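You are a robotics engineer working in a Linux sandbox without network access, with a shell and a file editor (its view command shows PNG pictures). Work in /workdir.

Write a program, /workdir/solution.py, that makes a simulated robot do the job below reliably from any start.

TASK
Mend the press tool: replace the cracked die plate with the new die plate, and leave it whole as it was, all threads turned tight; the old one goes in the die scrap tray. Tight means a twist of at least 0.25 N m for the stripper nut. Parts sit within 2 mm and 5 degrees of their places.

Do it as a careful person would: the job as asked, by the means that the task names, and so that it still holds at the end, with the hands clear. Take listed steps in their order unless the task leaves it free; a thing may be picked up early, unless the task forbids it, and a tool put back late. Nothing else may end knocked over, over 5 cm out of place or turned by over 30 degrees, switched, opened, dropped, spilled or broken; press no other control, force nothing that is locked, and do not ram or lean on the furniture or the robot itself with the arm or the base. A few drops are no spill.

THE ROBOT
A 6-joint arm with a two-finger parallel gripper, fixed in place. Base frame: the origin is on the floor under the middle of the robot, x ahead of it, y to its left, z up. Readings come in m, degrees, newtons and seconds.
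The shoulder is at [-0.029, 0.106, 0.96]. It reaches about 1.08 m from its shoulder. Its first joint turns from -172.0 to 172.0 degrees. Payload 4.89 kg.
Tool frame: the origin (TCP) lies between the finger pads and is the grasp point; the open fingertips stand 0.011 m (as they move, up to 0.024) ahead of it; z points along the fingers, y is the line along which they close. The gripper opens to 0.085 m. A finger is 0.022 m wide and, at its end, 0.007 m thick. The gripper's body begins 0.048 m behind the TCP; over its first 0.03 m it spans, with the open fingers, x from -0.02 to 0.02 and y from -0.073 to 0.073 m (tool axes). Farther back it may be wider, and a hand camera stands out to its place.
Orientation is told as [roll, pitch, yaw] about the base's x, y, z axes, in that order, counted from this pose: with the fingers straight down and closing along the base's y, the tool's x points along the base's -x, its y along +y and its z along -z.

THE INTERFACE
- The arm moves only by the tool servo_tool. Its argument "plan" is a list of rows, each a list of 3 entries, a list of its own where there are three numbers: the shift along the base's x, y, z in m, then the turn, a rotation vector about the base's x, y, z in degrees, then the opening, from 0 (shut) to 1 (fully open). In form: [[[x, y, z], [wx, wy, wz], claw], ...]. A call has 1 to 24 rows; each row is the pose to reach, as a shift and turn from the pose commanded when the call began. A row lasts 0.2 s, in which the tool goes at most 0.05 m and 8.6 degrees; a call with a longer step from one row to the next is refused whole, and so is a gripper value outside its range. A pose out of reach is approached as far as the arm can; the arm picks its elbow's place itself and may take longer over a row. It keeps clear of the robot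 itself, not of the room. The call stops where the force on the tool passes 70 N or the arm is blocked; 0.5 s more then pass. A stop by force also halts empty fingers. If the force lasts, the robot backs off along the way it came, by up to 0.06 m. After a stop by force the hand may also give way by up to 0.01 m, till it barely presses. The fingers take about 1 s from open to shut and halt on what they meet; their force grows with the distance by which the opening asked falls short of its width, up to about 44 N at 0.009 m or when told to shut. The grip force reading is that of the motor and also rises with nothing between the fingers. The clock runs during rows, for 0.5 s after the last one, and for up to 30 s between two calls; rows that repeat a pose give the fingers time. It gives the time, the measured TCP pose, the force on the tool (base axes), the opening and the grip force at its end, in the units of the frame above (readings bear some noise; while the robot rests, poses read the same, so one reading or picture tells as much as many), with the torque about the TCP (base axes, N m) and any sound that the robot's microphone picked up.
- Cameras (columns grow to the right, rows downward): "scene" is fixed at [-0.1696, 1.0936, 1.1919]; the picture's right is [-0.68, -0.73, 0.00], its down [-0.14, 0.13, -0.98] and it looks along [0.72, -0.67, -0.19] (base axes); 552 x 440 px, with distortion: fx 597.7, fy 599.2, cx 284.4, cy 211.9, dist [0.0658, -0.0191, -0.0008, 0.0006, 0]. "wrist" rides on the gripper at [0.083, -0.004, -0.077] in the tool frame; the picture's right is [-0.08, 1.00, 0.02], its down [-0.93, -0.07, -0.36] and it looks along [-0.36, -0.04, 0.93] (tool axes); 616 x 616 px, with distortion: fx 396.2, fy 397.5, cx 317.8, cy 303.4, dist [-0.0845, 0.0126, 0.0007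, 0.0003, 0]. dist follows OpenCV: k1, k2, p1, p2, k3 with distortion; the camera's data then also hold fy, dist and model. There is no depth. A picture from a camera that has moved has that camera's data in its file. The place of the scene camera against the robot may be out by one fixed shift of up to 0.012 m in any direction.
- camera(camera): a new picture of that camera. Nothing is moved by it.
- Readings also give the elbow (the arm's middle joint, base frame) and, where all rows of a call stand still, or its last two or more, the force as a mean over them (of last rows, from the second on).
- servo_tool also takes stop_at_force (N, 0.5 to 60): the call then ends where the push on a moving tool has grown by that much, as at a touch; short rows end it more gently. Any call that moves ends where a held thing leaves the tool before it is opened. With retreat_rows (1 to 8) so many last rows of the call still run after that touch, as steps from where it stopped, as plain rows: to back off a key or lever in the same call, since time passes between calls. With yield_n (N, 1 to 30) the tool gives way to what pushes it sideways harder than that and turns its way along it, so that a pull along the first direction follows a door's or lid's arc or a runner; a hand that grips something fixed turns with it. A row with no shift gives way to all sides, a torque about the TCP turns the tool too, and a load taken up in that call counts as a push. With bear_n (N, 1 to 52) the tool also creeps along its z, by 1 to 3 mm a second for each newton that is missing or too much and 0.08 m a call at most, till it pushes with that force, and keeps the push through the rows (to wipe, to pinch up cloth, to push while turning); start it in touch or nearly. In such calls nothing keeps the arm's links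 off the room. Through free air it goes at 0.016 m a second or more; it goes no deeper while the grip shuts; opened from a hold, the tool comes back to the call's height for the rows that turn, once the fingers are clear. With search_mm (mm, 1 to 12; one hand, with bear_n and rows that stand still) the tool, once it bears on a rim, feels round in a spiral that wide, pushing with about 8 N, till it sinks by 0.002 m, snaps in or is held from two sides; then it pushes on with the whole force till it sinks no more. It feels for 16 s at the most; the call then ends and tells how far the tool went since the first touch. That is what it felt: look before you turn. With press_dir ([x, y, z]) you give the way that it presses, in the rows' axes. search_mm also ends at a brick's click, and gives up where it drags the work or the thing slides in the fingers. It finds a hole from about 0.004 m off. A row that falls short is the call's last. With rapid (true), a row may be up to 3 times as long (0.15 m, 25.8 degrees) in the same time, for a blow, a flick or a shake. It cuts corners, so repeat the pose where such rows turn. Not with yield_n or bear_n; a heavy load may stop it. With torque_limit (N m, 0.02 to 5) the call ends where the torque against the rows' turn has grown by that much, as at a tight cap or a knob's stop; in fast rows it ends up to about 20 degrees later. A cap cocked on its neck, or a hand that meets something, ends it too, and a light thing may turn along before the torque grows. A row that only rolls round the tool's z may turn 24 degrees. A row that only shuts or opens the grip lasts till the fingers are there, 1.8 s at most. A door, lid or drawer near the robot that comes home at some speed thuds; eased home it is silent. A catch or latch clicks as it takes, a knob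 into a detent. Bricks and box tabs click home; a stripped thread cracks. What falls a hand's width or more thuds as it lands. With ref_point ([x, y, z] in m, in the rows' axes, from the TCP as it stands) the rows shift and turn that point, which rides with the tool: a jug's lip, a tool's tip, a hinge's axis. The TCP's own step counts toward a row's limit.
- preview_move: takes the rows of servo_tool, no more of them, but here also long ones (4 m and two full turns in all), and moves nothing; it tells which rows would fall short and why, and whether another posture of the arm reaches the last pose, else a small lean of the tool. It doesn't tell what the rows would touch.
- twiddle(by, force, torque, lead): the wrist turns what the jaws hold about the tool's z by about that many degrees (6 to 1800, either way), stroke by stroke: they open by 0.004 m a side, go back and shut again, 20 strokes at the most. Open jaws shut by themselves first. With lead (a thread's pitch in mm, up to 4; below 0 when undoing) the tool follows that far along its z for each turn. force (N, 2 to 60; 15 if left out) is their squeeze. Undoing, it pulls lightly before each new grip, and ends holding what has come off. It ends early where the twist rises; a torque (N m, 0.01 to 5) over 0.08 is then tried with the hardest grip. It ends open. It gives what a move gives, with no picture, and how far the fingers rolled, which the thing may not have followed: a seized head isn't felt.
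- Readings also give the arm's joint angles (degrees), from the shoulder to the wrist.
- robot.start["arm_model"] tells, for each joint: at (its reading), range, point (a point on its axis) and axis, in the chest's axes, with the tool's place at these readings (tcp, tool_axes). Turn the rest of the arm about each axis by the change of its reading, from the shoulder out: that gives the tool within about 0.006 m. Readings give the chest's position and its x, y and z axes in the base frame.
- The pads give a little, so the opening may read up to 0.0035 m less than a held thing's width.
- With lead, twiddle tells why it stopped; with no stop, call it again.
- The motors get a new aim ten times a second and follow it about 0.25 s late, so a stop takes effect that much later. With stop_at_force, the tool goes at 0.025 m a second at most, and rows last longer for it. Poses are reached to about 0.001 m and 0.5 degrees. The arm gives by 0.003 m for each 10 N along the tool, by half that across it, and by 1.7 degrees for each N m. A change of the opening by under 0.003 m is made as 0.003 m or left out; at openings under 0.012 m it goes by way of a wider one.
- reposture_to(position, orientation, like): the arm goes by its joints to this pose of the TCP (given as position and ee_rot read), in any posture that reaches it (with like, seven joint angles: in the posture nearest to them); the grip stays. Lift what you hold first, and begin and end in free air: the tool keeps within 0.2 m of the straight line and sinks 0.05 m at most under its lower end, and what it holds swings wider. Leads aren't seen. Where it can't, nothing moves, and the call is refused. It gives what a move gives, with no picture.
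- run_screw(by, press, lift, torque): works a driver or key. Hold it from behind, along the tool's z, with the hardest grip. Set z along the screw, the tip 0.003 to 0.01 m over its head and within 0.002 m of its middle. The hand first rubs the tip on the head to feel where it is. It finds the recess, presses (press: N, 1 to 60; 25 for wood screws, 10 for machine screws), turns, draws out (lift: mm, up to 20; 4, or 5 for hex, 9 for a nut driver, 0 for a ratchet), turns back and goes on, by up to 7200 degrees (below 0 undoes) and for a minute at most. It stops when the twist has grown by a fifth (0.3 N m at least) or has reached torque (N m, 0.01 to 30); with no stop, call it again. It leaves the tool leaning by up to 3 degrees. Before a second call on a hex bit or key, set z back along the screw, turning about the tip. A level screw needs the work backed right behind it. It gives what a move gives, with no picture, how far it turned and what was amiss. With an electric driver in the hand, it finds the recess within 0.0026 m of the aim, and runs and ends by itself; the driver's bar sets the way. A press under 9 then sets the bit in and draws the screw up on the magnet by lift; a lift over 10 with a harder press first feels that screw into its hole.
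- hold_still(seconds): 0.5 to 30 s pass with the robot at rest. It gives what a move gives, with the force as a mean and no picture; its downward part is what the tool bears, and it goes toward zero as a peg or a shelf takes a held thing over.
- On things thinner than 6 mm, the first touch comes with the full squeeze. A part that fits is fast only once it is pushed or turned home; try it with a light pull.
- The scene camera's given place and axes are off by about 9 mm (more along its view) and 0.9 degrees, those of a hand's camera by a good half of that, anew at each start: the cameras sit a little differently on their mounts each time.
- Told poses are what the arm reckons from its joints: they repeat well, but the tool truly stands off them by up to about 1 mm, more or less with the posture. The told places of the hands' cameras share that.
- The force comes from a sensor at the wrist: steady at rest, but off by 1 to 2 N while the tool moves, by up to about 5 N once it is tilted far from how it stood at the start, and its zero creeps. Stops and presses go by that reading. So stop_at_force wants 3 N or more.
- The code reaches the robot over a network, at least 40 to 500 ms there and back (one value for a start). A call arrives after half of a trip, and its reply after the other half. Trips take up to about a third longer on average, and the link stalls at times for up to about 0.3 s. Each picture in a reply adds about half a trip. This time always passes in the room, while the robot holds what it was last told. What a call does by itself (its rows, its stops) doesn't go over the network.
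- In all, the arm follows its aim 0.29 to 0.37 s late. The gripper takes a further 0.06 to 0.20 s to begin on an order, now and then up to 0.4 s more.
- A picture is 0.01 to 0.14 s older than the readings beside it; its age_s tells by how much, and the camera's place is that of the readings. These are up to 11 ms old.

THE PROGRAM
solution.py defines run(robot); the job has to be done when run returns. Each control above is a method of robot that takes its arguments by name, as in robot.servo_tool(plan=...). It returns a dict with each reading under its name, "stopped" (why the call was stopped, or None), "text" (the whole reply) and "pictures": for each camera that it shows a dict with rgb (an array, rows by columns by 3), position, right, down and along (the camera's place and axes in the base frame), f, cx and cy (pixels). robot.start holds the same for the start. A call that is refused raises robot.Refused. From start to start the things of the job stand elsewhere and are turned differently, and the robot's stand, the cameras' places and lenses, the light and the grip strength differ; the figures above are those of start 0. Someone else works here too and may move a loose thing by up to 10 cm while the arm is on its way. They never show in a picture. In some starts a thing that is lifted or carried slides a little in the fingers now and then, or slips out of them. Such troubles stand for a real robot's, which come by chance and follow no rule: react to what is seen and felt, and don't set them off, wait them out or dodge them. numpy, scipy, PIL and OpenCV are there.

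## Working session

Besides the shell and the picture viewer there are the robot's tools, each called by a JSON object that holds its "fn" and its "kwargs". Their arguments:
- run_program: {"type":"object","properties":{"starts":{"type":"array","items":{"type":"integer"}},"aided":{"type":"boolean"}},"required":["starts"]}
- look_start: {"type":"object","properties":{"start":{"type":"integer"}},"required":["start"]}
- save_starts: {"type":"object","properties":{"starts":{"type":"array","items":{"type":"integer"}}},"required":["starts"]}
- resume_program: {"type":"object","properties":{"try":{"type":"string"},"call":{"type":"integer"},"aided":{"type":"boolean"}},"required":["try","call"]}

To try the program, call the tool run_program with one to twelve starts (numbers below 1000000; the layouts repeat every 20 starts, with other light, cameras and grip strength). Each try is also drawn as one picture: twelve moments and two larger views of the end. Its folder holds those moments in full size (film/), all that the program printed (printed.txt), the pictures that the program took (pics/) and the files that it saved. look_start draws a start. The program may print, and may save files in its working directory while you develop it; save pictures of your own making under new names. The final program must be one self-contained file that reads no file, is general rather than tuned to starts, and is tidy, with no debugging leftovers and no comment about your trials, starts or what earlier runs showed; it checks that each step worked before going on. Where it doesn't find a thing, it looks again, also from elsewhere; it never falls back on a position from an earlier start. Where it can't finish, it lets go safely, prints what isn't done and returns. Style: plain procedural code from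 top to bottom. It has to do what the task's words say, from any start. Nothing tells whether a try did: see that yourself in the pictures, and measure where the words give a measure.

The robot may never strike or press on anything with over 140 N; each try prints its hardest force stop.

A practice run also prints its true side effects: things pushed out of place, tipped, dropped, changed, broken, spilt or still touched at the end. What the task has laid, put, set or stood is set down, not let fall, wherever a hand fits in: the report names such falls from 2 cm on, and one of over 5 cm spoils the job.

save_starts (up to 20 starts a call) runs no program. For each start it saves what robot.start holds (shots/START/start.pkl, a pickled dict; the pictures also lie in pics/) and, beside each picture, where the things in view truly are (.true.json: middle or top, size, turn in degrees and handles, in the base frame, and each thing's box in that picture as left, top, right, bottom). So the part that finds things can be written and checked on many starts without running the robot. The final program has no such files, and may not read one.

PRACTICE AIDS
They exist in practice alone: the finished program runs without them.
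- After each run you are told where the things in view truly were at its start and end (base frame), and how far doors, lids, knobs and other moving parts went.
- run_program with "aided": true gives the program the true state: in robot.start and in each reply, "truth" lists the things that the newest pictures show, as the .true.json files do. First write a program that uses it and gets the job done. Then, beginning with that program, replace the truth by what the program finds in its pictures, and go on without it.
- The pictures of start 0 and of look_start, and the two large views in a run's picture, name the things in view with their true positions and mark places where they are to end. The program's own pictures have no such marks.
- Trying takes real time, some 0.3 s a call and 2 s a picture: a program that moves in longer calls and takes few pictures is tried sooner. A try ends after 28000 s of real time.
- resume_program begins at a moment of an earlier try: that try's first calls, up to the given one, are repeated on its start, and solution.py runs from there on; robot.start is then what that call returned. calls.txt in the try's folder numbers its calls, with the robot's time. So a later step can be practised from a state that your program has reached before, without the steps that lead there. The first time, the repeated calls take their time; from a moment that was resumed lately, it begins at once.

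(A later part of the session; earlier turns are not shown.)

```bash
cd /workdir
for i in 5 13 19 15 11; do echo == $i; grep -E "twiddle|nut on stud" runs/009_start$i/log.txt | sed -E "s/'force.*25\}//; s/\* twiddle//; s/the twist at the wrist//" | cut -c1-190 | awk '/-1800/{n++; if($0~/come off/) print; next} /1800/{f=1} f' | tail -14; done
```

```text
== 5
[76|370]    {'by': -1800,  [0.6905, -0.3225, 0.829] [0.1, 0.1, 116.3] F [0.1, -1.2, -0.3] M [0.19, 0.0, 0.01] o 0.022 it has come off its thread and is still held  -360.0 
[111|648]    {'by': -1800,  [0.746, -0.3078, 0.8295] [0.0, -0.2, 115.9] F [0.0, -0.6, -1.3] M [0.09, -0.05, 0.01] o 0.022 it has come off its thread and is still held  -360.0 
[273|1005]    {'by': 1800,  [0.7469, -0.308, 0.8226] [0.6, -0.8, 175.8] F [-0.3, -0.7, -0.7] M [0.12, -0.05, 0.02] o 0.033   920.0 
[274|1005] nut on stud 0.621 [-0.    0.    3.39] [-0.21  0.04 -0.18]
[278|1075]    {'by': 1800,  [0.7466, -0.3079, 0.8202] [0.1, -0.1, 175.5] F [-0.4, -0.4, -0.7] M [0.08, -0.1, 0.0] o 0.033   900.0 
[279|1075] nut on stud 0.484 [0.   0.01 0.45] [-0.09  0.48  0.38]
[283|1142]    {'by': 1800,  [0.7453, -0.3079, 0.8176] [0.3, -0.8, -119.2] F [0.3, -0.5, -1.0] M [0.09, 0.0, -0.02] o 0.033  rose to the torque asked for  665.0 
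[305|1241]    {'by': 1800,  [0.6903, -0.3215, 0.823] [0.4, -1.0, 174.1] F [0.0, -0.3, -0.7] M [0.05, -0.02, -0.01] o 0.033   920.0 
[306|1241] nut on stud 0.615 [0.   0.   4.07] [-1.61  0.37 -1.18]
[310|1312]    {'by': 1800,  [0.6902, -0.3212, 0.8211] [-0.3, -0.2, 174.0] F [0.5, -0.7, -0.7] M [0.12, 0.03, 0.01] o 0.033   900.0 
[311|1312] nut on stud 0.732 [-0.    0.    1.29] [-1.17  0.67 -0.16]
[315|1377]    {'by': 1800,  [0.6898, -0.3212, 0.8195] [0.0, -0.6, -121.3] F [0.5, 0.3, -0.7] M [-0.03, 0.05, 0.01] o 0.033  rose to the torque asked for  665.0 
== 13
[73|382]    {'by': -1800,  [0.7391, 0.3441, 0.8418] [0.0, 0.5, 165.5] F [0.7, -0.4, -0.4] M [0.07, 0.1, -0.04] o 0.024 it has come off its thread and is still held  -360.0 
[110|671]    {'by': -1800,  [0.7534, 0.4031, 0.8415] [0.0, -0.2, 176.2] F [0.0, -1.1, -0.2] M [0.17, 0.02, -0.03] o 0.024 it has come off its thread and is still held  -360.0 
[270|1069]    {'by': 1800,  [0.7542, 0.4023, 0.8344] [-0.4, -0.1, -133.4] F [-0.6, -0.5, 0.5] M [0.09, -0.08, -0.01] o 0.035   1110.0 
[271|1069] nut on stud 0.5 [-0.    0.    3.95] [ 0.59 -0.17  0.36]
[275|1139]    {'by': 1800,  [0.7529, 0.4026, 0.8321] [0.1, -0.4, -132.9] F [0.0, 0.0, 0.3] M [-0.01, 0.01, -0.02] o 0.035   900.0 
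[276|1139] nut on stud 0.636 [-0.    0.01  1.05] [-0.43 -0.36  0.86]
[278|1192]    {'by': 1800,  [0.7528, 0.4028, 0.8303] [0.1, -0.5, -28.6] F [-0.9, -0.1, 0.7] M [0.01, -0.11, -0.02] o 0.036  rose to the torque asked for  462.0 
[298|1301]    {'by': 1800,  [0.7345, 0.3444, 0.8339] [0.2, 0.1, -137.0] F [-1.0, 0.9, 1.4] M [-0.11, -0.13, -0.01] o 0.035   1110.0 
[299|1301] nut on stud 0.37 [-0.    0.    3.98] [-0.59  0.18 -0.51]
[303|1372]    {'by': 1800,  [0.7346, 0.3444, 0.831] [-0.2, 0.2, -136.5] F [-1.1, 0.6, 1.1] M [-0.08, -0.15, -0.01] o 0.035   900.0 
[304|1372] nut on stud 0.723 [-0.    0.    1.39] [-0.38 -0.02 -0.22]
[308|1427]    {'by': 1800,  [0.7345, 0.3444, 0.8305] [0.2, -0.2, -31.8] F [-1.0, 0.5, 1.1] M [-0.05, -0.14, -0.01] o 0.036  rose to the torque asked for  488.0 
== 19
[72|363]    {'by': -1800,  [0.6715, 0.4957, 0.828] [0.3, 0.3, -175.0] F [0.2, 0.6, -0.2] M [-0.1, 0.03, 0.01] o 0.023 it has come off its thread and is still held  -180.0 
[106|636]    {'by': -1800,  [0.6461, 0.5487, 0.828] [-0.1, -0.1, -175.7] F [-0.1, -0.3, -0.1] M [0.02, 0.0, 0.0] o 0.023 it has come off its thread and is still held  -180.0 
[305|1137]    {'by': 1800,  [0.6482, 0.5516, 0.8203] [0.6, -0.2, -115.2] F [-0.1, 0.8, -0.1] M [-0.11, -0.02, -0.01] o 0.034   950.0 
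[306|1137] nut on stud 0.513 [-0.    0.    3.64] [-0.48 -0.2   0.22]
[310|1209]    {'by': 1800,  [0.6482, 0.5518, 0.8175] [0.4, -0.3, -114.9] F [-0.3, 0.5, 0.6] M [-0.08, -0.01, -0.01] o 0.033   900.0 
[311|1209] nut on stud 0.306 [-0.01  0.    0.82] [-0.74  0.06  0.4 ]
[315|1264]    {'by': 1800,  [0.6482, 0.5512, 0.8165] [0.0, -0.1, 26.8] F [0.1, 0.7, 0.2] M [-0.1, 0.02, -0.01] o 0.034  rose to the torque asked for  437.0 
[336|1372]    {'by': 1800,  [0.6714, 0.4973, 0.8202] [1.1, 0.0, -125.7] F [0.2, 0.7, -0.1] M [-0.1, 0.06, 0.01] o 0.033   960.0 
[337|1372] nut on stud 0.789 [-0.    0.    3.89] [ 0.15 -0.11  0.23]
[341|1444]    {'by': 1800,  [0.6724, 0.4965, 0.8178] [0.2, -0.1, -125.3] F [-0.4, 0.1, 0.4] M [0.0, -0.04, 0.01] o 0.033   900.0 
[342|1444] nut on stud 0.754 [ 0.   -0.    1.27] [ 0.98 -0.58  0.88]
[346|1498]    {'by': 1800,  [0.6714, 0.4971, 0.8147] [-0.3, -0.2, 27.2] F [-0.1, 1.0, 0.0] M [-0.12, 0.01, 0.01] o 0.033  rose to the torque asked for  432.0 
== 15
[73|429]    {'by': -1800,  [0.8113, 0.4134, 0.8328] [-0.1, 0.2, 170.8] F [0.3, 0.8, -0.7] M [-0.11, 0.02, -0.03] o 0.025 it has come off its thread and is still held  -720.0 
[107|758]    {'by': -1800,  [0.7968, 0.4779, 0.8325] [0.2, 0.5, 171.1] F [0.9, 0.6, -0.7] M [-0.07, 0.14, -0.03] o 0.025 it has come off its thread and is still held  -720.0 
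[287|1234]    {'by': 1800,  [0.7968, 0.4773, 0.8247] [0.1, -0.3, -127.9] F [-0.4, 0.3, 1.1] M [-0.04, -0.05, -0.02] o 0.038   950.0 
[288|1234] nut on stud 0.769 [ 0.   -0.    4.86] [-0.03 -0.27  1.32]
[292|1308]    {'by': 1800,  [0.7969, 0.4774, 0.82] [-0.2, -0.5, -127.7] F [0.3, 0.5, 0.2] M [-0.07, 0.03, -0.04] o 0.038   900.0 
[293|1308] nut on stud 0.735 [0.   0.   1.89] [-0.17  0.12  0.04]
[297|1390]    {'by': 1800,  [0.7973, 0.4778, 0.8178] [-0.2, -0.6, 23.2] F [0.3, 0.7, 0.6] M [-0.11, 0.03, -0.03] o 0.037  rose to the torque asked for  791.0 
[318|1493]    {'by': 1800,  [0.8102, 0.4132, 0.8263] [0.4, -0.5, -127.9] F [-0.5, 0.2, 1.3] M [-0.01, -0.1, -0.04] o 0.038   950.0 
[319|1493] nut on stud 0.779 [ 0.   -0.    5.25] [0.2  0.05 1.94]
[321|1565]    {'by': 1800,  [0.81, 0.4129, 0.8215] [0.1, 0.4, -127.5] F [0.6, -0.2, 0.7] M [0.04, 0.07, -0.01] o 0.038   900.0 
[322|1565] nut on stud 0.753 [ 0.   -0.    1.86] [0.33 0.31 0.68]
[326|1648]    {'by': 1800,  [0.8104, 0.413, 0.819] [0.5, 0.4, 16.2] F [-0.1, 0.6, 0.6] M [-0.09, -0.02, -0.02] o 0.038  rose to the torque asked for  791.0 
== 11
[70|327]    {'by': -1800,  [0.5814, 0.5257, 0.8346] [-0.6, 0.2, -172.8] F [0.8, -0.4, -0.3] M [0.05, 0.12, 0.0] o 0.024 it has come off its thread and is still held  -540.0 
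[100|559]    {'by': -1800,  [0.5713, 0.588, 0.8352] [0.5, 0.0, -172.4] F [-0.3, -0.9, 0.4] M [0.15, -0.05, -0.02] o 0.024 it has come off its thread and is still held  -540.0 
[261|957]    {'by': 1800,  [0.5723, 0.588, 0.8257] [-0.2, 0.2, -111.7] F [0.5, -0.3, 0.2] M [0.04, 0.06, -0.01] o 0.036   1110.0 
[262|957] nut on stud 0.705 [-0.    0.    1.96] [-0.14  0.64  0.3 ]
[266|1038]    {'by': 1800,  [0.5728, 0.5875, 0.825] [0.6, 0.0, 7.1] F [0.5, -0.4, -0.4] M [0.06, 0.08, -0.03] o 0.036  rose to the torque asked for  816.0 
[287|1149]    {'by': 1800,  [0.5808, 0.5253, 0.8263] [0.7, -0.3, -111.4] F [0.2, -0.8, 0.4] M [0.13, 0.03, -0.04] o 0.035   1110.0 
[288|1149] nut on stud 0.682 [-0.    0.    2.41] [-0.14 -0.32  0.75]
[292|1229]    {'by': 1800,  [0.5812, 0.5254, 0.8237] [0.0, -0.5, 2.6] F [0.2, -0.9, 0.8] M [0.13, 0.03, -0.02] o 0.035  rose to the torque asked for  841.0 
```

```bash
cd /workdir && sed -n '/done stripper plate press/,$p' runs/009_start7/log.txt | sed -E "s/'force.*25\}//; s/the force on the tool.*//" | cut -c1-200 | grep -v "die shoe True"
```

```text
[262|917] bring =========== done stripper plate press (0.4s)
[264|922] follow v48 left nut True 0.954 [667.92  69.79 733.8 ] y137.8 t0.0 (0.0s)
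[264|922] best_grip left nut [667.92  69.79 764.27] y-42.2 t0.0 hold [ -0.    -0.   -30.47] y-180.0 t0.0 (0.1s)
[272|937] pick left nut 0.025 94.4 (0.2s)
[274|941] hold left nut 0.8 [ 0.56  0.51 -0.98] [-0.19 -0.28 -0.  ]
[278|947]   * servo_tool {'stop_at_force': 5} [0.7935, 0.1419, 0.8275] [0.1, 0.2, -102.2] F [0.1, 0.0, 0.7] M [-0.02, -0.04, 0.02] o 0.025 stopped in row 8: 
[278|947] lower left nut 6.257 (0.0s)
[278|947] short left nut 6.257
[279|1017]   * twiddle {'by': 1800,  [0.7929, 0.1412, 0.8246] [0.0, 0.6, -153.0] F [0.2, -0.1, 0.2] M [0.01, -0.01, 0.02] o 0.037   950.0 
[280|1017] nut on stud 0.796 [ 0.   -0.    2.96] [-0.96 -0.41  0.37]
[283|1021] align [-0.66 -0.12 -0.11] [ 0.05 -0.09  0.  ] (0.0s)
[284|1091]   * twiddle {'by': 1800,  [0.7933, 0.1399, 0.8221] [0.1, 0.0, -153.0] F [0.2, -0.2, 0.2] M [0.02, 0.01, 0.0] o 0.037   900.0 
[285|1091] nut on stud 0.624 [-0.    0.   -0.11] [-1.14 -1.19  1.04]
[289|1122]   * twiddle {'by': 1800,  [0.7935, 0.1415, 0.8212] [0.0, 0.1, -40.1] F [-0.3, -0.3, 0.0] M [0.03, -0.06, 0.02] o 0.037 the twist at the wrist rose to the torque asked for  104.0 
[293|1131] follow v52 left nut True 0.84 [793.73 141.9  789.68] y-102.2 t0.0 (0.0s)
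[293|1131] bring =========== done left nut press (0.6s)
[295|1136] follow v53 right nut True 0.954 [686.45 135.42 733.8 ] y137.8 t0.0 (0.0s)
[295|1136] best_grip right nut [686.45 135.42 764.27] y47.8 t0.0 hold [ -0.     0.   -30.47] y90.0 t0.0 (0.1s)
[301|1149] align [ 0.25 -0.62 -0.17] [ 0.5  -0.05 -0.11] (0.0s)
[303|1153] pick right nut 0.025 94.5 (0.2s)
[305|1156] hold right nut 0.83 [-0.59  0.43 -0.85] [-0.2  -0.01 -0.  ]
[308|1160] align [-0.01  0.25 -0.5 ] [-0.03  0.32 -0.19] (0.0s)
[309|1162]   * servo_tool {'stop_at_force': 5} [0.7809, 0.0792, 0.8272] [0.7, 0.1, 77.6] F [-1.2, -1.4, -2.7] M [-0.06, 0.02, -0.01] o 0.025 stopped in row 7: 
[309|1162] lower right nut 6.083 (0.0s)
[309|1162] short right nut 6.083
[310|1186]   * twiddle {'by': 1800,  [0.7807, 0.08, 0.8261] [-0.1, 0.5, 27.6] F [-0.1, 0.2, -0.1] M [-0.06, -0.03, 0.0] o 0.0 the grip shut on nothing  230.0 
[311|1188]   * twiddle {'by': 1800,  [0.7807, 0.08, 0.8261] [0.0, 0.5, 27.6] F [0.1, 0.0, 0.1] M [-0.02, 0.0, 0.0] o 0.0 the jaws are shut, and hold nothing  0.0 
[315|1195] follow v55 right nut False 0.081 [780.43  78.7  789.79] y77.9 t0.0 (0.0s)
[315|1195] search v55 right nut (True,) True 0.79 [643.69 157.5  736.67] y148.3 t33.3 (1.3s)
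[317|1202] confirm v56 right nut False 0.334 [640.05 162.45 739.19] y132.9 t57.2 [1.04 1.04 1.04] (0.1s)
[319|1207] search v57 right nut (True,) True 0.81 [646.04 158.94 735.74] y32.2 t16.1 (2.7s)
[321|1215] confirm v58 right nut True 0.713 [644.23 157.7  724.93] y32.4 t0.0 [1.04 1.04 1.04] (0.1s)
[325|1223] follow v60 right nut True 0.739 [643.98 157.62 724.93] y32.4 t0.0 (0.0s)
[325|1223] best_grip right nut [643.98 157.62 758.41] y32.4 t0.0 hold [  0.     0.   -33.47] y0.0 t0.0 (0.2s)
[331|1235] align [-0.28 -0.32 -0.21] [0.03 0.14 0.  ] (0.0s)
[333|1239] pick right nut 0.025 94.0 (0.2s)
[335|1243] hold right nut 0.499 [ 0.45  0.36 -1.35] [-0.14 -2.02 -0.  ]
[338|1247] align [ 0.06 -0.03  0.6 ] [-0.43  0.26 -0.11] (0.0s)
[339|1250]   * servo_tool {'stop_at_force': 5} [0.7803, 0.0801, 0.8215] [0.0, 2.0, 78.3] F [0.3, -0.3, 0.4] M [0.14, 0.02, 0.01] o 0.025 stopped in row 11: 
[339|1250] lower right nut -3.107 (0.0s)
[339|1250] short right nut -3.107
[340|1312]   * twiddle {'by': 1800,  [0.7804, 0.079, 0.8187] [1.7, -1.5, -151.9] F [-0.1, -0.6, 0.0] M [0.07, -0.02, -0.01] o 0.038   950.0 
[341|1312] nut on stud 0.395 [ 0.   -0.   -4.69] [-0.71 -0.99 -1.09]
[344|1316] align [ 0.15  0.74 -0.12] [0.  0.  0.1] (0.0s)
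[345|1386]   * twiddle {'by': 1800,  [0.7802, 0.0786, 0.818] [0.2, 0.3, -152.1] F [-0.5, -0.2, -0.2] M [0.0, -0.08, -0.01] o 0.037   900.0 
[346|1386] nut on stud 0.44 [ 0.   -0.   -7.91] [-0.32 -0.19  1.14]
[349|1390] align [ 0.15 -0.36  0.6 ] [-0.31 -0.05 -0.1 ] (0.0s)
[350|1416]   * twiddle {'by': 1800,  [0.78, 0.0783, 0.8175] [0.1, 0.0, -36.0] F [0.1, -0.4, -0.2] M [0.01, -0.01, -0.01] o 0.037 the twist at the wrist rose to the torque asked for  104.0 
[354|1426] follow v64 right nut True 0.89 [779.64  78.36 781.88] y77.8 t0.0 (0.0s)
[354|1426] follow v64 right nut True 0.89 [779.64  78.36 781.88] y77.8 t0.0 (0.0s)
[354|1426] best_grip right nut [779.64  78.36 815.36] y77.8 t0.0 hold [  0.     0.   -33.47] y0.0 t0.0 (0.1s)
[360|1437] align [ 0.56  0.14 -0.66] [ 0.25 -0.26 -0.01] (0.0s)
[361|1533]   * twiddle {'by': -1800,  [0.7803, 0.0738, 0.8261] [-0.6, -0.3, -24.2] F [0.1, -0.2, 0.2] M [0.0, -0.01, 0.0] o 0.0 the grip shut on nothing  -431.0 
[362|1535]   * twiddle {'by': -1800,  [0.7803, 0.0739, 0.8261] [-0.6, -0.3, -24.2] F [-0.1, 0.2, 0.0] M [-0.05, -0.03, -0.01] o 0.0 the jaws are shut, and hold nothing  0.0 
[366|1544] follow v65 die shoe False 0.082 [786.55 109.94 733.8 ] y-102.2 t0.0 (0.0s)
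[366|1544] search v65 die shoe (False,) True 0.794 [770.32 105.69 733.8 ] y-109.5 t0.0 (0.2s)
[368|1547] follow v66 right nut False 0.512 [758.87  74.98 781.88] y70.4 t0.0 (0.0s)
[368|1547] search v66 right nut (True,) True 0.973 [789.47 144.42 787.7 ] y32.4 t35.1 (0.9s)
[370|1552] confirm v67 right nut False 0.0 [790.77 146.38 785.17] y47.2 t36.2 [1.04 1.04 1.04] (0.1s)
[372|1557] search v68 right nut (True,) True 1.0 [790.24 138.89 787.72] y15.5 t29.3 (2.3s)
[374|1564] confirm v69 right nut False 0.0 [790.31 138.74 786.75] y18.5 t28.2 [1.04 1.04 1.04] (0.1s)
[376|1568] search v70 right nut (True,) True 0.947 [791.66 133.44 787.81] y-27.9 t34.4 (1.4s)
[378|1573] confirm v71 right nut False 0.0 [793.74 133.59 785.69] y-15.0 t36.1 [1.04 1.04 1.04] (0.1s)
[380|1578] search v72 right nut (True,) True 0.705 [917.93 -38.94 746.48] y-96.4 t86.1 (1.3s)
[382|1584] confirm v73 right nut False 0.115 [919.9  -39.04 744.26] y-96.9 t86.0 [1.04 1.04 1.04] (0.1s)
[384|1589] search v74 right nut (True,) True 0.774 [785.88 143.47 787.35] y73.6 t26.6 (1.4s)
[386|1595] confirm v75 right nut False 0.0 [787.46 144.2  784.43] y58.5 t26.5 [1.04 1.04 1.04] (0.1s)
[388|1599] search v76 right nut (True,) True 0.743 [732.29 127.58 791.31] y155.5 t54.6 (1.5s)
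[390|1605] confirm v77 right nut False 0.398 [735.16 126.95 787.83] y160.8 t50.2 [1.04 1.04 1.04] (0.1s)
[392|1610] search v78 right nut (True,) True 0.905 [785.91 128.2  786.31] y-75.0 t32.9 (2.5s)
[394|1618] confirm v79 right nut True 0.669 [783.02 133.32 790.35] y-53.5 t20.2 [1.04 1.04 1.04] (0.1s)
[399|1631] follow v81 right nut True 0.677 [783.9  132.4  790.82] y-53.5 t20.2 (0.0s)
[399|1631] best_grip right nut [794.87 134.75 829.57] y-27.5 t29.0 hold [ 10.14  -0.   -39.05] y-30.0 t45.0 (0.2s)
[405|1643] align [ 0.03 -0.45 -0.57] [-0.08  0.14 -0.05] (0.0s)
[406|1645]   * servo_tool {} [0.797, 0.136, 0.8332] [-10.9, 26.8, -30.2] F [5.6, 2.8, 6.7] M [0.13, 0.03, -0.07] o 0.0    
[407|1646]   * servo_tool {} [0.7968, 0.1392, 0.8674] [-11.2, 26.9, -30.3] F [0.5, -0.5, 0.0] M [-0.01, 0.08, -0.03] o 0.0 stopped in row 3: the held thing left the tool; the commanded pose is now the
[407|1646] end 33.511
```

```bash
cd /workdir && wc -l src/*.py && cat src/a_head.py src/b_shapes.py
```

```text
  103 src/a_head.py
  156 src/b_shapes.py
  133 src/c_vision.py
  110 src/d_search.py
  110 src/e_arm.py
  119 src/f_room.py
  129 src/g_find.py
  117 src/h_setup.py
  220 src/i_handle.py
   85 src/j_job.py
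 1282 total
"""Mend the press tool: take it apart, swap the die plate and build it up again.

Every part is modelled as a few upright prisms. The hand camera finds a part by
fitting the edges of its model to the pictures, on the bench as well as between
the fingers. Poses are 4 x 4 matrices in the base frame. The "hand" frame has
its origin at the TCP, z up along the fingers, y along their closing line and x
pointing away from the camera.
"""
from contextlib import suppress
from copy import copy
from functools import lru_cache
from itertools import product
from types import SimpleNamespace

import cv2
import numpy as np
from scipy import ndimage
from scipy.spatial.transform import Rotation

MM = 0.001
ARM_AXIS = np.array([0.06, 0.0])    # where the first joint's axis stands
SHOULDER_HEIGHT = 0.96
FULL_OPENING = 0.085
JAW_PLAY = 0.016                    # how much wider than a part the jaws open round it
GRID_STEP = 0.002                   # of the map of the bench
TRAY_FLOOR = 0.0035
THREAD_PITCH = 1.25                 # mm
TIGHT_TWIST = 0.4                   # N m, safely over the 0.25 that counts as tight
BENCH_GUESS = 0.75                  # a usual bench height; it only aims the first look


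# ---------------------------------------------------------------- poses

def shift(x=0.0, y=0.0, z=0.0):
    pose = np.eye(4)
    pose[:3, 3] = x, y, z
    return pose


def turn(x=0.0, y=0.0, z=0.0):
    """The pose that turns by a rotation vector given in degrees."""
    pose = np.eye(4)
    pose[:3, :3] = cv2.Rodrigues(np.radians([x, y, z]))[0]
    return pose


def inverse(pose):
    return np.linalg.inv(pose)


def apply(pose, points):
    return points @ pose[:3, :3].T + pose[:3, 3]


def placed(pose, point):
    """The same orientation at another point."""
    pose = pose.copy()
    pose[:3, 3] = point
    return pose


def at_height(pose, z):
    return placed(pose, [pose[0, 3], pose[1, 3], z])


def wrap(angle, period=360.0):
    return (angle + period / 2) % period - period / 2


def tilt_of(pose):
    return np.degrees(np.arccos(np.clip(pose[2, 2], -1, 1)))


def lean_of(pose):
    """The rotation vector that tips the vertical onto the pose's z axis."""
    axis = np.array([-pose[1, 2], pose[0, 2], 0])
    return axis * tilt_of(pose) / max(np.linalg.norm(axis), 1e-9)


def yaw_of(pose):
    """The turn about the vertical that is left once the lean is taken out."""
    return np.degrees(np.arctan2(pose[1, 0] - pose[0, 1], pose[0, 0] + pose[1, 1]))


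def levelled(pose):
    """The upright pose that keeps the heading of the x or y axis, whichever lies flatter."""
    x, y = pose[:2, 0] if abs(pose[2, 0]) < abs(pose[2, 1]) else (pose[1, 1], -pose[0, 1])
    return placed(turn(z=np.degrees(np.arctan2(y, x))), pose[:3, 3])


def turn_between(start, goal):
    return Rotation.from_matrix(goal[:3, :3] @ start[:3, :3].T).as_rotvec(degrees=True)


def distance(a, b):
    return np.linalg.norm(a[:3, 3] - b[:3, 3])


def gap(a, b):
    """The level distance between two poses."""
    return np.linalg.norm(a[:2, 3] - b[:2, 3])


# ---------------------------------------------------------------- shapes

def block(length, width, corner, bottom, top, x=0, y=0, holes=()):
    """An upright prism with rounded corners; holes are (x, y, diameter). All in mm."""
    sizes = tuple(MM * v for v in (x, y, length / 2, width / 2, corner, bottom, top))
    return sizes + (tuple((MM * hx, MM * hy, MM * d / 2) for hx, hy, d in holes),)


def rod(diameter, bottom, top, x=0, y=0, holes=()):
    return block(diameter, diameter, diameter / 2, bottom, top, x, y, holes)


def plate(width, thickness, bore):
    holes = ((0, 0, bore), (31, 0, 10.3), (-31, 0, 10.3), (17, 14, 7.5), (-17, -14, 7.5))
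    return (block(96 - BEVEL, width - BEVEL, 2.7, 0, thickness, holes=holes),)


def moved(solids, x, z):
    return tuple((s[0] + x,) + s[1:5] + (s[5] + z, s[6] + z, tuple((hx + x, hy, r) for hx, hy, r in s[7]))
                 for s in solids)


# The parts at their nominal size in mm; the true scale is measured. The first solid is the main one.
BEVEL = 0.7     # bevelled edges make a face look so much smaller than the part is
STUD_TOP, PILLAR_TOP = 63, 98
SHOE = (block(203, 91.2, 2, 0, 22),
        rod(25.8, 22, 75.7, 78), rod(15.9, 75.7, 95.8, 78), rod(12.1, 97.9, 98, 78),
        rod(25.8, 22, 75.7, -78), rod(15.9, 75.7, 95.8, -78), rod(12.1, 97.9, 98, -78),
        rod(8, 22, 62.5, 31), rod(8, 22, 62.5, -31), rod(6, 22, 50, 17, 14), rod(6, 22, 50, -17, -14))
DIE, GUIDE, STRIPPER = plate(54, 14, 15.5), plate(50, 8, 19), plate(46, 10, 16)
NUT = (rod(23.6, 7.2, 18, holes=((0, 0, 8.3),)), rod(16.5, 0, 7.2, holes=((0, 0, 8.3),)))
BOLSTER = (block(185.1, 45.3, 7.7, 4.3, 18.9, holes=((78, 0, 17.7), (-78, 0, 17.7))),
           rod(21.8, 18.9, 47), rod(13, -27, 4.3), rod(25, 0, 4.3, 78), rod(25, 0, 4.3, -78))
TRAY = (block(181, 128, 9, 0, 35), block(175, 122, 6, 34.9, 35))


@lru_cache(maxsize=None)
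def contour(x, y, half_x, half_y, corner, spacing):
    """Points round a rounded rectangle, with their outward normals."""
    points, normals = [], []
    inner = np.array([half_x - corner, half_y - corner])
    centres = inner * [[1, 1], [-1, 1], [-1, -1], [1, -1], [1, 1]]
    steps = max(3, int(round(1.57 * corner / spacing)))
    for k in range(4):
        angles = (k + (np.arange(steps) + 0.5) / steps) * np.pi / 2
        arc = np.c_[np.cos(angles), np.sin(angles)]
        side = centres[k + 1] - centres[k]
        count = int(round(np.linalg.norm(side) / spacing / 1.5))
        outward = np.array([np.cos((k + 1) * np.pi / 2), np.sin((k + 1) * np.pi / 2)])
        along = np.outer((np.arange(count) + 0.5) / max(count, 1), side)
        points += [centres[k] + corner * arc, centres[k] + corner * outward + along]
        normals += [arc, np.tile(outward, (count, 1))]
    return np.vstack(points) + [x, y], np.vstack(normals)


def side_distance(solid, points):
    """How far points lie outside a prism's side wall (negative inside)."""
    q = np.abs(points[..., :2] - solid[:2]) - (np.array(solid[2:4]) - solid[4])
    return np.linalg.norm(np.maximum(q, 0), axis=-1) + np.minimum(q.max(axis=-1), 0) - solid[4]


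def hidden_by(solids, eye, points):
    """Which points the solids hide from the eye."""
    hidden = np.zeros(len(points), bool)
    rays = eye - points
    rays[np.abs(rays) < 1e-9] = 1e-9
    for solid in solids:
        x, y, half_x, half_y, _, bottom, top = solid[:7]
        if top - bottom < MM:
            continue
        a = ([x - half_x, y - half_y, bottom + 0.2 * MM] - points) / rays
        b = ([x + half_x, y + half_y, top - 0.2 * MM] - points) / rays
        enter = np.maximum(np.minimum(a, b).max(axis=1), 0)
        leave = np.minimum(np.maximum(a, b).min(axis=1), 1)
        hit = np.flatnonzero(enter < leave)
        steps = np.linspace(enter[hit], leave[hit], 7)[..., None]
        hidden[hit] |= (side_distance(solid, points[hit] + steps * rays[hit]) < -0.3 * MM).any(axis=0)
    return hidden


def edges_of(solids, eye, spacing):
    """Points and directions of the edges and outlines that the eye sees of the solids."""
    points, tangents = [], []

    def add_ring(flat, normals, z):
        points.append(np.c_[flat, np.full(len(flat), z)])
        tangents.append(np.c_[-normals[:, 1], normals[:, 0], np.zeros(len(flat))])

    for solid in solids:
        bottom, top, holes = solid[5:]
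        flat, normals = contour(*solid[:5], spacing)
        facing = ((eye[:2] - flat) * normals).sum(axis=1)
        ends = ((top, eye[2] > top), (bottom, eye[2] < bottom))
        for z, face_seen in ends if top - bottom > MM else ends[:1]:
            keep = (facing > 0) | face_seen
            add_ring(flat[keep], normals[keep], z)
            for x, y, radius in holes if face_seen else ():
                add_ring(*contour(x, y, radius, radius, radius, 0.7 * spacing), z)
        heights = np.arange(bottom + spacing / 2, top, spacing)
        for k in np.flatnonzero(facing * np.roll(facing, 1) < 0):
            share = facing[k] / (facing[k] - facing[k - 1])
            normal = normals[k] + share * (normals[k - 1] - normals[k])
            bulge = solid[4] * normal * (1 / np.linalg.norm(normal) - 1)
            graze = flat[k] + share * (flat[k - 1] - flat[k]) + bulge
            points.append(np.c_[np.tile(graze, (len(heights), 1)), heights])
            tangents.append(np.tile([0.0, 0.0, 1.0], (len(heights), 1)))
    points, tangents = np.vstack(points), np.vstack(tangents)
    seen = ~hidden_by(solids, eye, points)
    return points[seen], tangents[seen]


def tip_length(opening):
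    """How far the fingertips stand ahead of the TCP."""
    return np.interp(opening, [0.024, 0.037, 0.05, 0.065, 0.075, 0.085],
                     [0.024, 0.023, 0.021, 0.0178, 0.0148, 0.011])


def finger_solids(opening, spare=0.0):
    """The fingers with their links, in the hand frame, grown by spare mm."""
    half, tip = opening / MM / 2, tip_length(opening) / MM
    layers = ((22, 0, 8, -tip, 12 - tip), (22, 0, 14, 12 - tip, 34 - tip), (38, -2, 42, 34 - tip, 60))
    return tuple(block(length + 2 * spare, outer - inner + 2 * spare, 1, bottom - spare, top,
                       y=side * (half + (inner + outer) / 2))
                 for length, inner, outer, bottom, top in layers for side in (1, -1))


def new_part(name, kind, colour, solids, pose=None, size=1.0, seat=None):
    """seat is the part's pose on the shoe, hold its pose in the hand; a lost part has to be searched for."""
    return SimpleNamespace(name=name, kind=kind, colour=colour, solids=solids, pose=pose, size=np.ones(3) * size,
                           seat=seat, hold=None, lost=pose is None)


def frame_of(part, pose=None):
    """The map from a part's nominal model into the base frame."""
    return (part.pose if pose is None else pose) @ np.diag([*part.size, 1.0])


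def corners(solid, spacing=4 * MM):
    """Points round a solid's bottom and top."""
    flat = contour(*solid[:5], spacing)[0]
    return np.vstack([np.c_[flat, np.full(len(flat), z)] for z in solid[5:7]])


def outline(part, pose=None):
    return apply(frame_of(part, pose), np.vstack([corners(solid) for solid in part.solids]))


def middle_of(part, pose=None):
    return apply(frame_of(part, pose), np.array([0, 0, np.mean(part.solids[0][5:7])]))


def resting(part, pose, z):
    """The pose raised or lowered until the part's lowest point is at height z."""
    return shift(z=z - outline(part, pose)[:, 2].min()) @ pose
```

```bash
cd /workdir && cat src/c_vision.py src/d_search.py
```

```text
# ---------------------------------------------------------------- pictures

def camera_pose(picture):
    pose = shift(*picture["position"])
    axes = np.column_stack([picture["right"], picture["down"], picture["along"]])
    pose[:3, :3] = Rotation.from_matrix(axes).as_matrix()
    return pose


def make_view(picture, hand, mount, opening=None):
    """A picture together with its lens, the hand's pose and the camera's place on the hand."""
    image = cv2.GaussianBlur(np.asarray(picture["rgb"], np.float32), (0, 0), 0.7)
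    focal = np.array([picture["f"], picture.get("fy", picture["f"])])
    return SimpleNamespace(image=image, focal=focal, centre=np.array([picture["cx"], picture["cy"]]),
                           dist=picture.get("dist", [0] * 5), hand=hand, mount=mount, opening=opening)


def project(view, points, mount=None):
    local = apply(inverse(view.hand @ (view.mount if mount is None else mount)), points)
    depth = np.maximum(local[..., 2], 1e-3)
    x, y = local[..., 0] / depth, local[..., 1] / depth
    k1, k2, p1, p2, k3 = view.dist
    r = np.minimum(x * x + y * y, 2.2)
    radial = 1 + r * (k1 + r * (k2 + r * k3))
    x, y = np.clip(x, -9, 9), np.clip(y, -9, 9)
    bent = (x * radial + 2 * p1 * x * y + p2 * (r + 2 * x * x), y * radial + p1 * (r + 2 * y * y) + 2 * p2 * x * y)
    return np.stack(bent, axis=-1) * view.focal + view.centre


def eye_of(view):
    return (view.hand @ view.mount)[:3, 3]


def colours_at(view, pixels):
    return cv2.remap(view.image, pixels.astype(np.float32), None, cv2.INTER_LINEAR, borderMode=cv2.BORDER_REPLICATE)


def in_sight(view, points, others=(), spare=1.0):
    """Which points are in the picture and hidden neither by the fingers nor by other parts."""
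    pixels = project(view, points)
    seen = ((pixels > 3) & (pixels < np.array(view.image.shape[1::-1]) - 4)).all(axis=1)
    screens = [(part.solids, frame_of(part)) for part in others]
    if view.opening is not None:
        screens.append((finger_solids(view.opening, spare), view.hand))
    for solids, frame in screens:
        back = inverse(frame)
        seen[seen] = ~hidden_by(solids, apply(back, eye_of(view)), apply(back, points[seen]))
    return seen


def match_edges(view, part, others, reach):
    """Look for the part's edges within reach pixels of where its pose puts them."""
    frame = frame_of(part)
    eye = apply(inverse(frame), eye_of(view))
    spacing = (1.5 if part.kind == "nut" else 3) * MM
    points, tangents = edges_of(part.solids, eye, spacing)
    total = len(points)
    seen = in_sight(view, apply(frame, points), others)
    if seen.sum() < 12:
        return None
    points, tangents = points[seen], tangents[seen]
    pixels = project(view, apply(frame, points))
    along = project(view, apply(frame, points + 0.1 * MM * tangents)) - pixels
    along /= np.linalg.norm(along, axis=1, keepdims=True) + 1e-12
    normals = along[:, ::-1] * [1, -1]
    offsets = np.arange(-reach - 1.5, reach + 1.6, 0.5)
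    probes = pixels[:, None] + offsets[:, None] * normals[:, None]
    left, middle, right = (colours_at(view, probes + k * along[:, None]) for k in (-1, 0, 1))
    profile = (left + middle + right) / 3
    slope = np.linalg.norm(profile[:, 4:] - profile[:, :-4], axis=2) / 2
    askew = np.linalg.norm(right - left, axis=2)[:, 3:-3] / 2
    before, here, after = slope[:, :-2], slope[:, 1:-1], slope[:, 2:]
    peak = (here >= before) & (here > after) & (here > 2.5) & (here > 1.5 * askew)
    where = offsets[3:-3] + 0.25 * (before - after) / np.minimum(before - 2 * here + after, -1e-6)
    merit = np.where(peak, np.sqrt(here) * np.exp(-(offsets[3:-3] / reach) ** 2), 0)
    best = np.arange(len(points)), merit.argmax(axis=1)
    strength = np.where(merit[best] > 0, here[best], 0)
    offset = np.where(strength > 0, where[best], 0)
    return SimpleNamespace(view=view, points=points, normals=normals, offset=offset, share=len(points) / total,
                           targets=pixels + offset[:, None] * normals, trust=np.minimum(strength / 8, 1))


def freedom(move=(0, 0, 0), lean=(0, 0, 0), stretch=0.0, scale=0.0, camera=(0, 0, 0, 0, 0, 0)):
    """How far a fit may change the pose (mm, degrees), the size and the camera's mount."""
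    return np.array([*move, *lean, stretch, stretch, stretch, scale, *camera], float)


def small_motion(values):
    return shift(*(MM * values[:3])) @ turn(*values[3:6])


def fit(views, part, free, others=(), reaches=(8, 5, 3, 2, 2)):
    """Move the part until its edges lie on those of the pictures; returns the share that do."""
    pose, size, mount = part.pose, part.size, views[0].mount
    active = np.flatnonzero(free)

    def unpack(weights):
        values = np.zeros(len(free))
        values[active] = weights * free[active]
        return pose @ small_motion(values), size * (1 + values[6:9] + values[9]), mount @ small_motion(values[10:])

    def errors(weights, matches):
        new_pose, new_size, new_mount = unpack(weights)
        return np.concatenate([((project(m.view, apply(new_pose, m.points * new_size), new_mount) - m.targets)
                                * m.normals).sum(axis=1) for m in matches])

    weights = np.zeros(len(active))
    for reach in reaches:
        matches = [m for m in (match_edges(view, part, others, reach) for view in views) if m]
        if not matches:
            return 0.0
        trust = np.concatenate([m.trust for m in matches])
        error = errors(weights, matches)
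        slopes = np.column_stack([(errors(weights + d, matches) - error) / 1e-3 for d in 1e-3 * np.eye(len(active))])
        step = np.zeros(len(active))
        for width in (1.0, 0.6, 0.4, 0.25, 0.25):
            weighted = slopes.T * trust / (1 + ((error + slopes @ step) / (width * reach)) ** 2) ** 2 / reach
            step = -np.linalg.solve(weighted @ slopes + np.eye(len(active)), weighted @ error + weights)
        weights += step
        part.pose, part.size, new_mount = unpack(weights)
        for view in views:
            view.mount = new_mount
    return agreement(views, part, others)


def agreement(views, part, others=()):
    """The share of the part's edges that the pictures show at their places."""
    matches = [m for m in (match_edges(view, part, others, 2) for view in views) if m]
    if not matches or max(m.share for m in matches) < 0.35:
        return 0.0
    return float(np.concatenate([m.trust * (np.abs(m.offset) < 1.2) for m in matches]).mean())


# ---------------------------------------------------------------- searching

def ramp(values, low, high):
    return np.clip((values - low) / (high - low), 0, 1)


def tint(colours, name):
    """How well colours answer to a name, from 0 to 1."""
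    red, green, blue = np.moveaxis(colours + 4, -1, 0)
    if name == "red":
        return ramp(red / green, 1.45, 1.75)
    if name == "green":
        return ramp(green / red, 0.98, 1.1) * ramp(green / blue, 0.9, 1.0)
    if name == "yellow":
        return ramp(green / blue, 1.7, 2.6) * ramp(red / green, 2.3, 1.9)
    if name == "black":
        return ramp(colours.max(axis=-1), 150, 110)
    bluish = ramp(blue / red, 1.5, 1.9)
    return bluish if name == "blue" else 1 - bluish


def level_grid(centre, half, step, z):
    ticks = np.arange(-half, half, step)
    x, y = np.meshgrid(centre[0] + ticks, centre[1] + ticks, indexing="ij")
    return np.stack([x, y, np.full_like(x, z)], axis=-1)


def top_view(view, grid):
    """The picture laid onto a level grid: colours, edge strength, edge direction and where it is valid."""
    colours = colours_at(view, project(view, grid))
    valid = in_sight(view, grid.reshape(-1, 3), spare=3).reshape(grid.shape[:2])
    dx, dy = (cv2.Sobel(colours, cv2.CV_32F, *order, scale=1 / 8) for order in ((0, 1), (1, 0)))
    tensor = ((dx + 1j * dy) ** 2).sum(axis=2)
    return colours, np.sqrt(np.abs(tensor)), np.angle(tensor) / 2, valid


def template(view, part, pose, z, step):
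    """Where the part's edges and its plain face fall on a grid at height z: rows of (layer, i, j)."""
    eye, frame, solid = eye_of(view), frame_of(part, pose), part.solids[0]

    def cast(points):
        points = apply(frame, points)
        return (eye + (points - eye) * (z - eye[2]) / (points[:, 2:] - eye[2]) - pose[:3, 3])[:, :2] / step

    local_eye = apply(inverse(frame), eye)
    if abs(pose[2, 2]) > 0.6:
        top = solid[6] if pose[2, 2] > 0 else solid[5]
        points, tangents = edges_of(part.solids[:1], np.array([0, 0, 9 * pose[2, 2]]), 3 * step)
        face = contour(0, 0, 0.82 * solid[2], 0.75 * solid[3], 0.7 * solid[4], 6 * step)[0]
        face = np.c_[face, np.full(len(face), top)]
    else:
        points, tangents = edges_of(part.solids, local_eye, 3 * step)
        face = 0.7 * points[::4] + 0.3 * points.mean(axis=0)
    spots = cast(points)
    along = cast(points + MM * tangents) - spots
    layers = np.round(np.arctan2(along[:, 0], -along[:, 1]) / (np.pi / 8)) % 8
    return np.round(np.c_[layers, spots]).astype(int), np.round(np.c_[np.full(len(face), 8), cast(face)]).astype(int)


def likely_poses(view, part, poses, half):
    """Slide the part, in each of the poses, up to half metres over the picture; the best matches first."""
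    radius = np.hypot(*part.solids[0][2:4])
    step, rim = max(radius / 27, MM), 45
    centre, z = poses[0][:3, 3], apply(frame_of(part, poses[0]), corners(part.solids[0]))[:, 2].max()
    grid = level_grid(centre, half + rim * step, step, z)
    colours, strength, direction, valid = top_view(view, grid)
    edges = ramp(strength, 2, 10)
    layers = [edges * np.maximum(np.cos(2 * direction - k * np.pi / 4), 0) ** 2 for k in range(8)]
    layers = [cv2.GaussianBlur(cv2.dilate(layer, np.ones((3, 3))), (0, 0), 0.8) for layer in layers]
    layers.append(tint(colours, part.colour) * (1 - ramp(strength, 6, 30) / 2))
    layers = np.where(valid, layers, 0.3).astype(np.float32)
    size = len(grid) - 2 * rim

    def mean_of(probes):
        total = np.zeros((size, size), np.float32)
        for layer, i, j in np.clip(probes, -rim, rim) + [0, rim, rim]:
            total += layers[layer, i:i + size, j:j + size]
        return total / len(probes)

    found = []
    for pose in poses:
        edge_probes, face_probes = template(view, part, pose, z, step)
        score = mean_of(edge_probes) * mean_of(face_probes)
        for _ in range(5):
            i, j = np.unravel_index(score.argmax(), score.shape)
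            if score[i, j] < 0.3:
                break
            found.append((score[i, j], shift(*(grid[i + rim, j + rim] - centre)[:2]) @ pose))
            score[max(i - 15, 0):i + 15, max(j - 15, 0):j + 15] = 0
    return [pose for _, pose in sorted(found, key=lambda entry: -entry[0])]


def spot_press(view):
    """Roughly where a distant picture shows the press: a red bar on yellow posts over blue and green."""
    marks = {"red": [(x, 0, 90) for x in (-85, -60, -30, 30, 60, 85)],
             "yellow": [(x, 0, z) for x in (-78, 78) for z in (35, 50)],
             "blue": [(x, y, 52) for x in (-40, 0, 40) for y in (-20, 20)],
             "green": [(x, y, 15) for x in (-90, -30, 30, 90) for y in (-38, 38)]}
    grid = level_grid(ARM_AXIS, 1.0, 0.01, BENCH_GUESS)
    found = []
    for yaw in range(0, 180, 15):
        score = 1.0
        for colour, points in marks.items():
            shares = [tint(colours_at(view, project(view, grid + offset)), colour)
                      for offset in apply(turn(z=yaw), MM * np.array(points))]
            score = score * (np.mean(shares, axis=0) + 0.1)
        found.append((score.max(), grid.reshape(-1, 3)[score.argmax()]))
    return max(found, key=lambda entry: entry[0])[1]
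```

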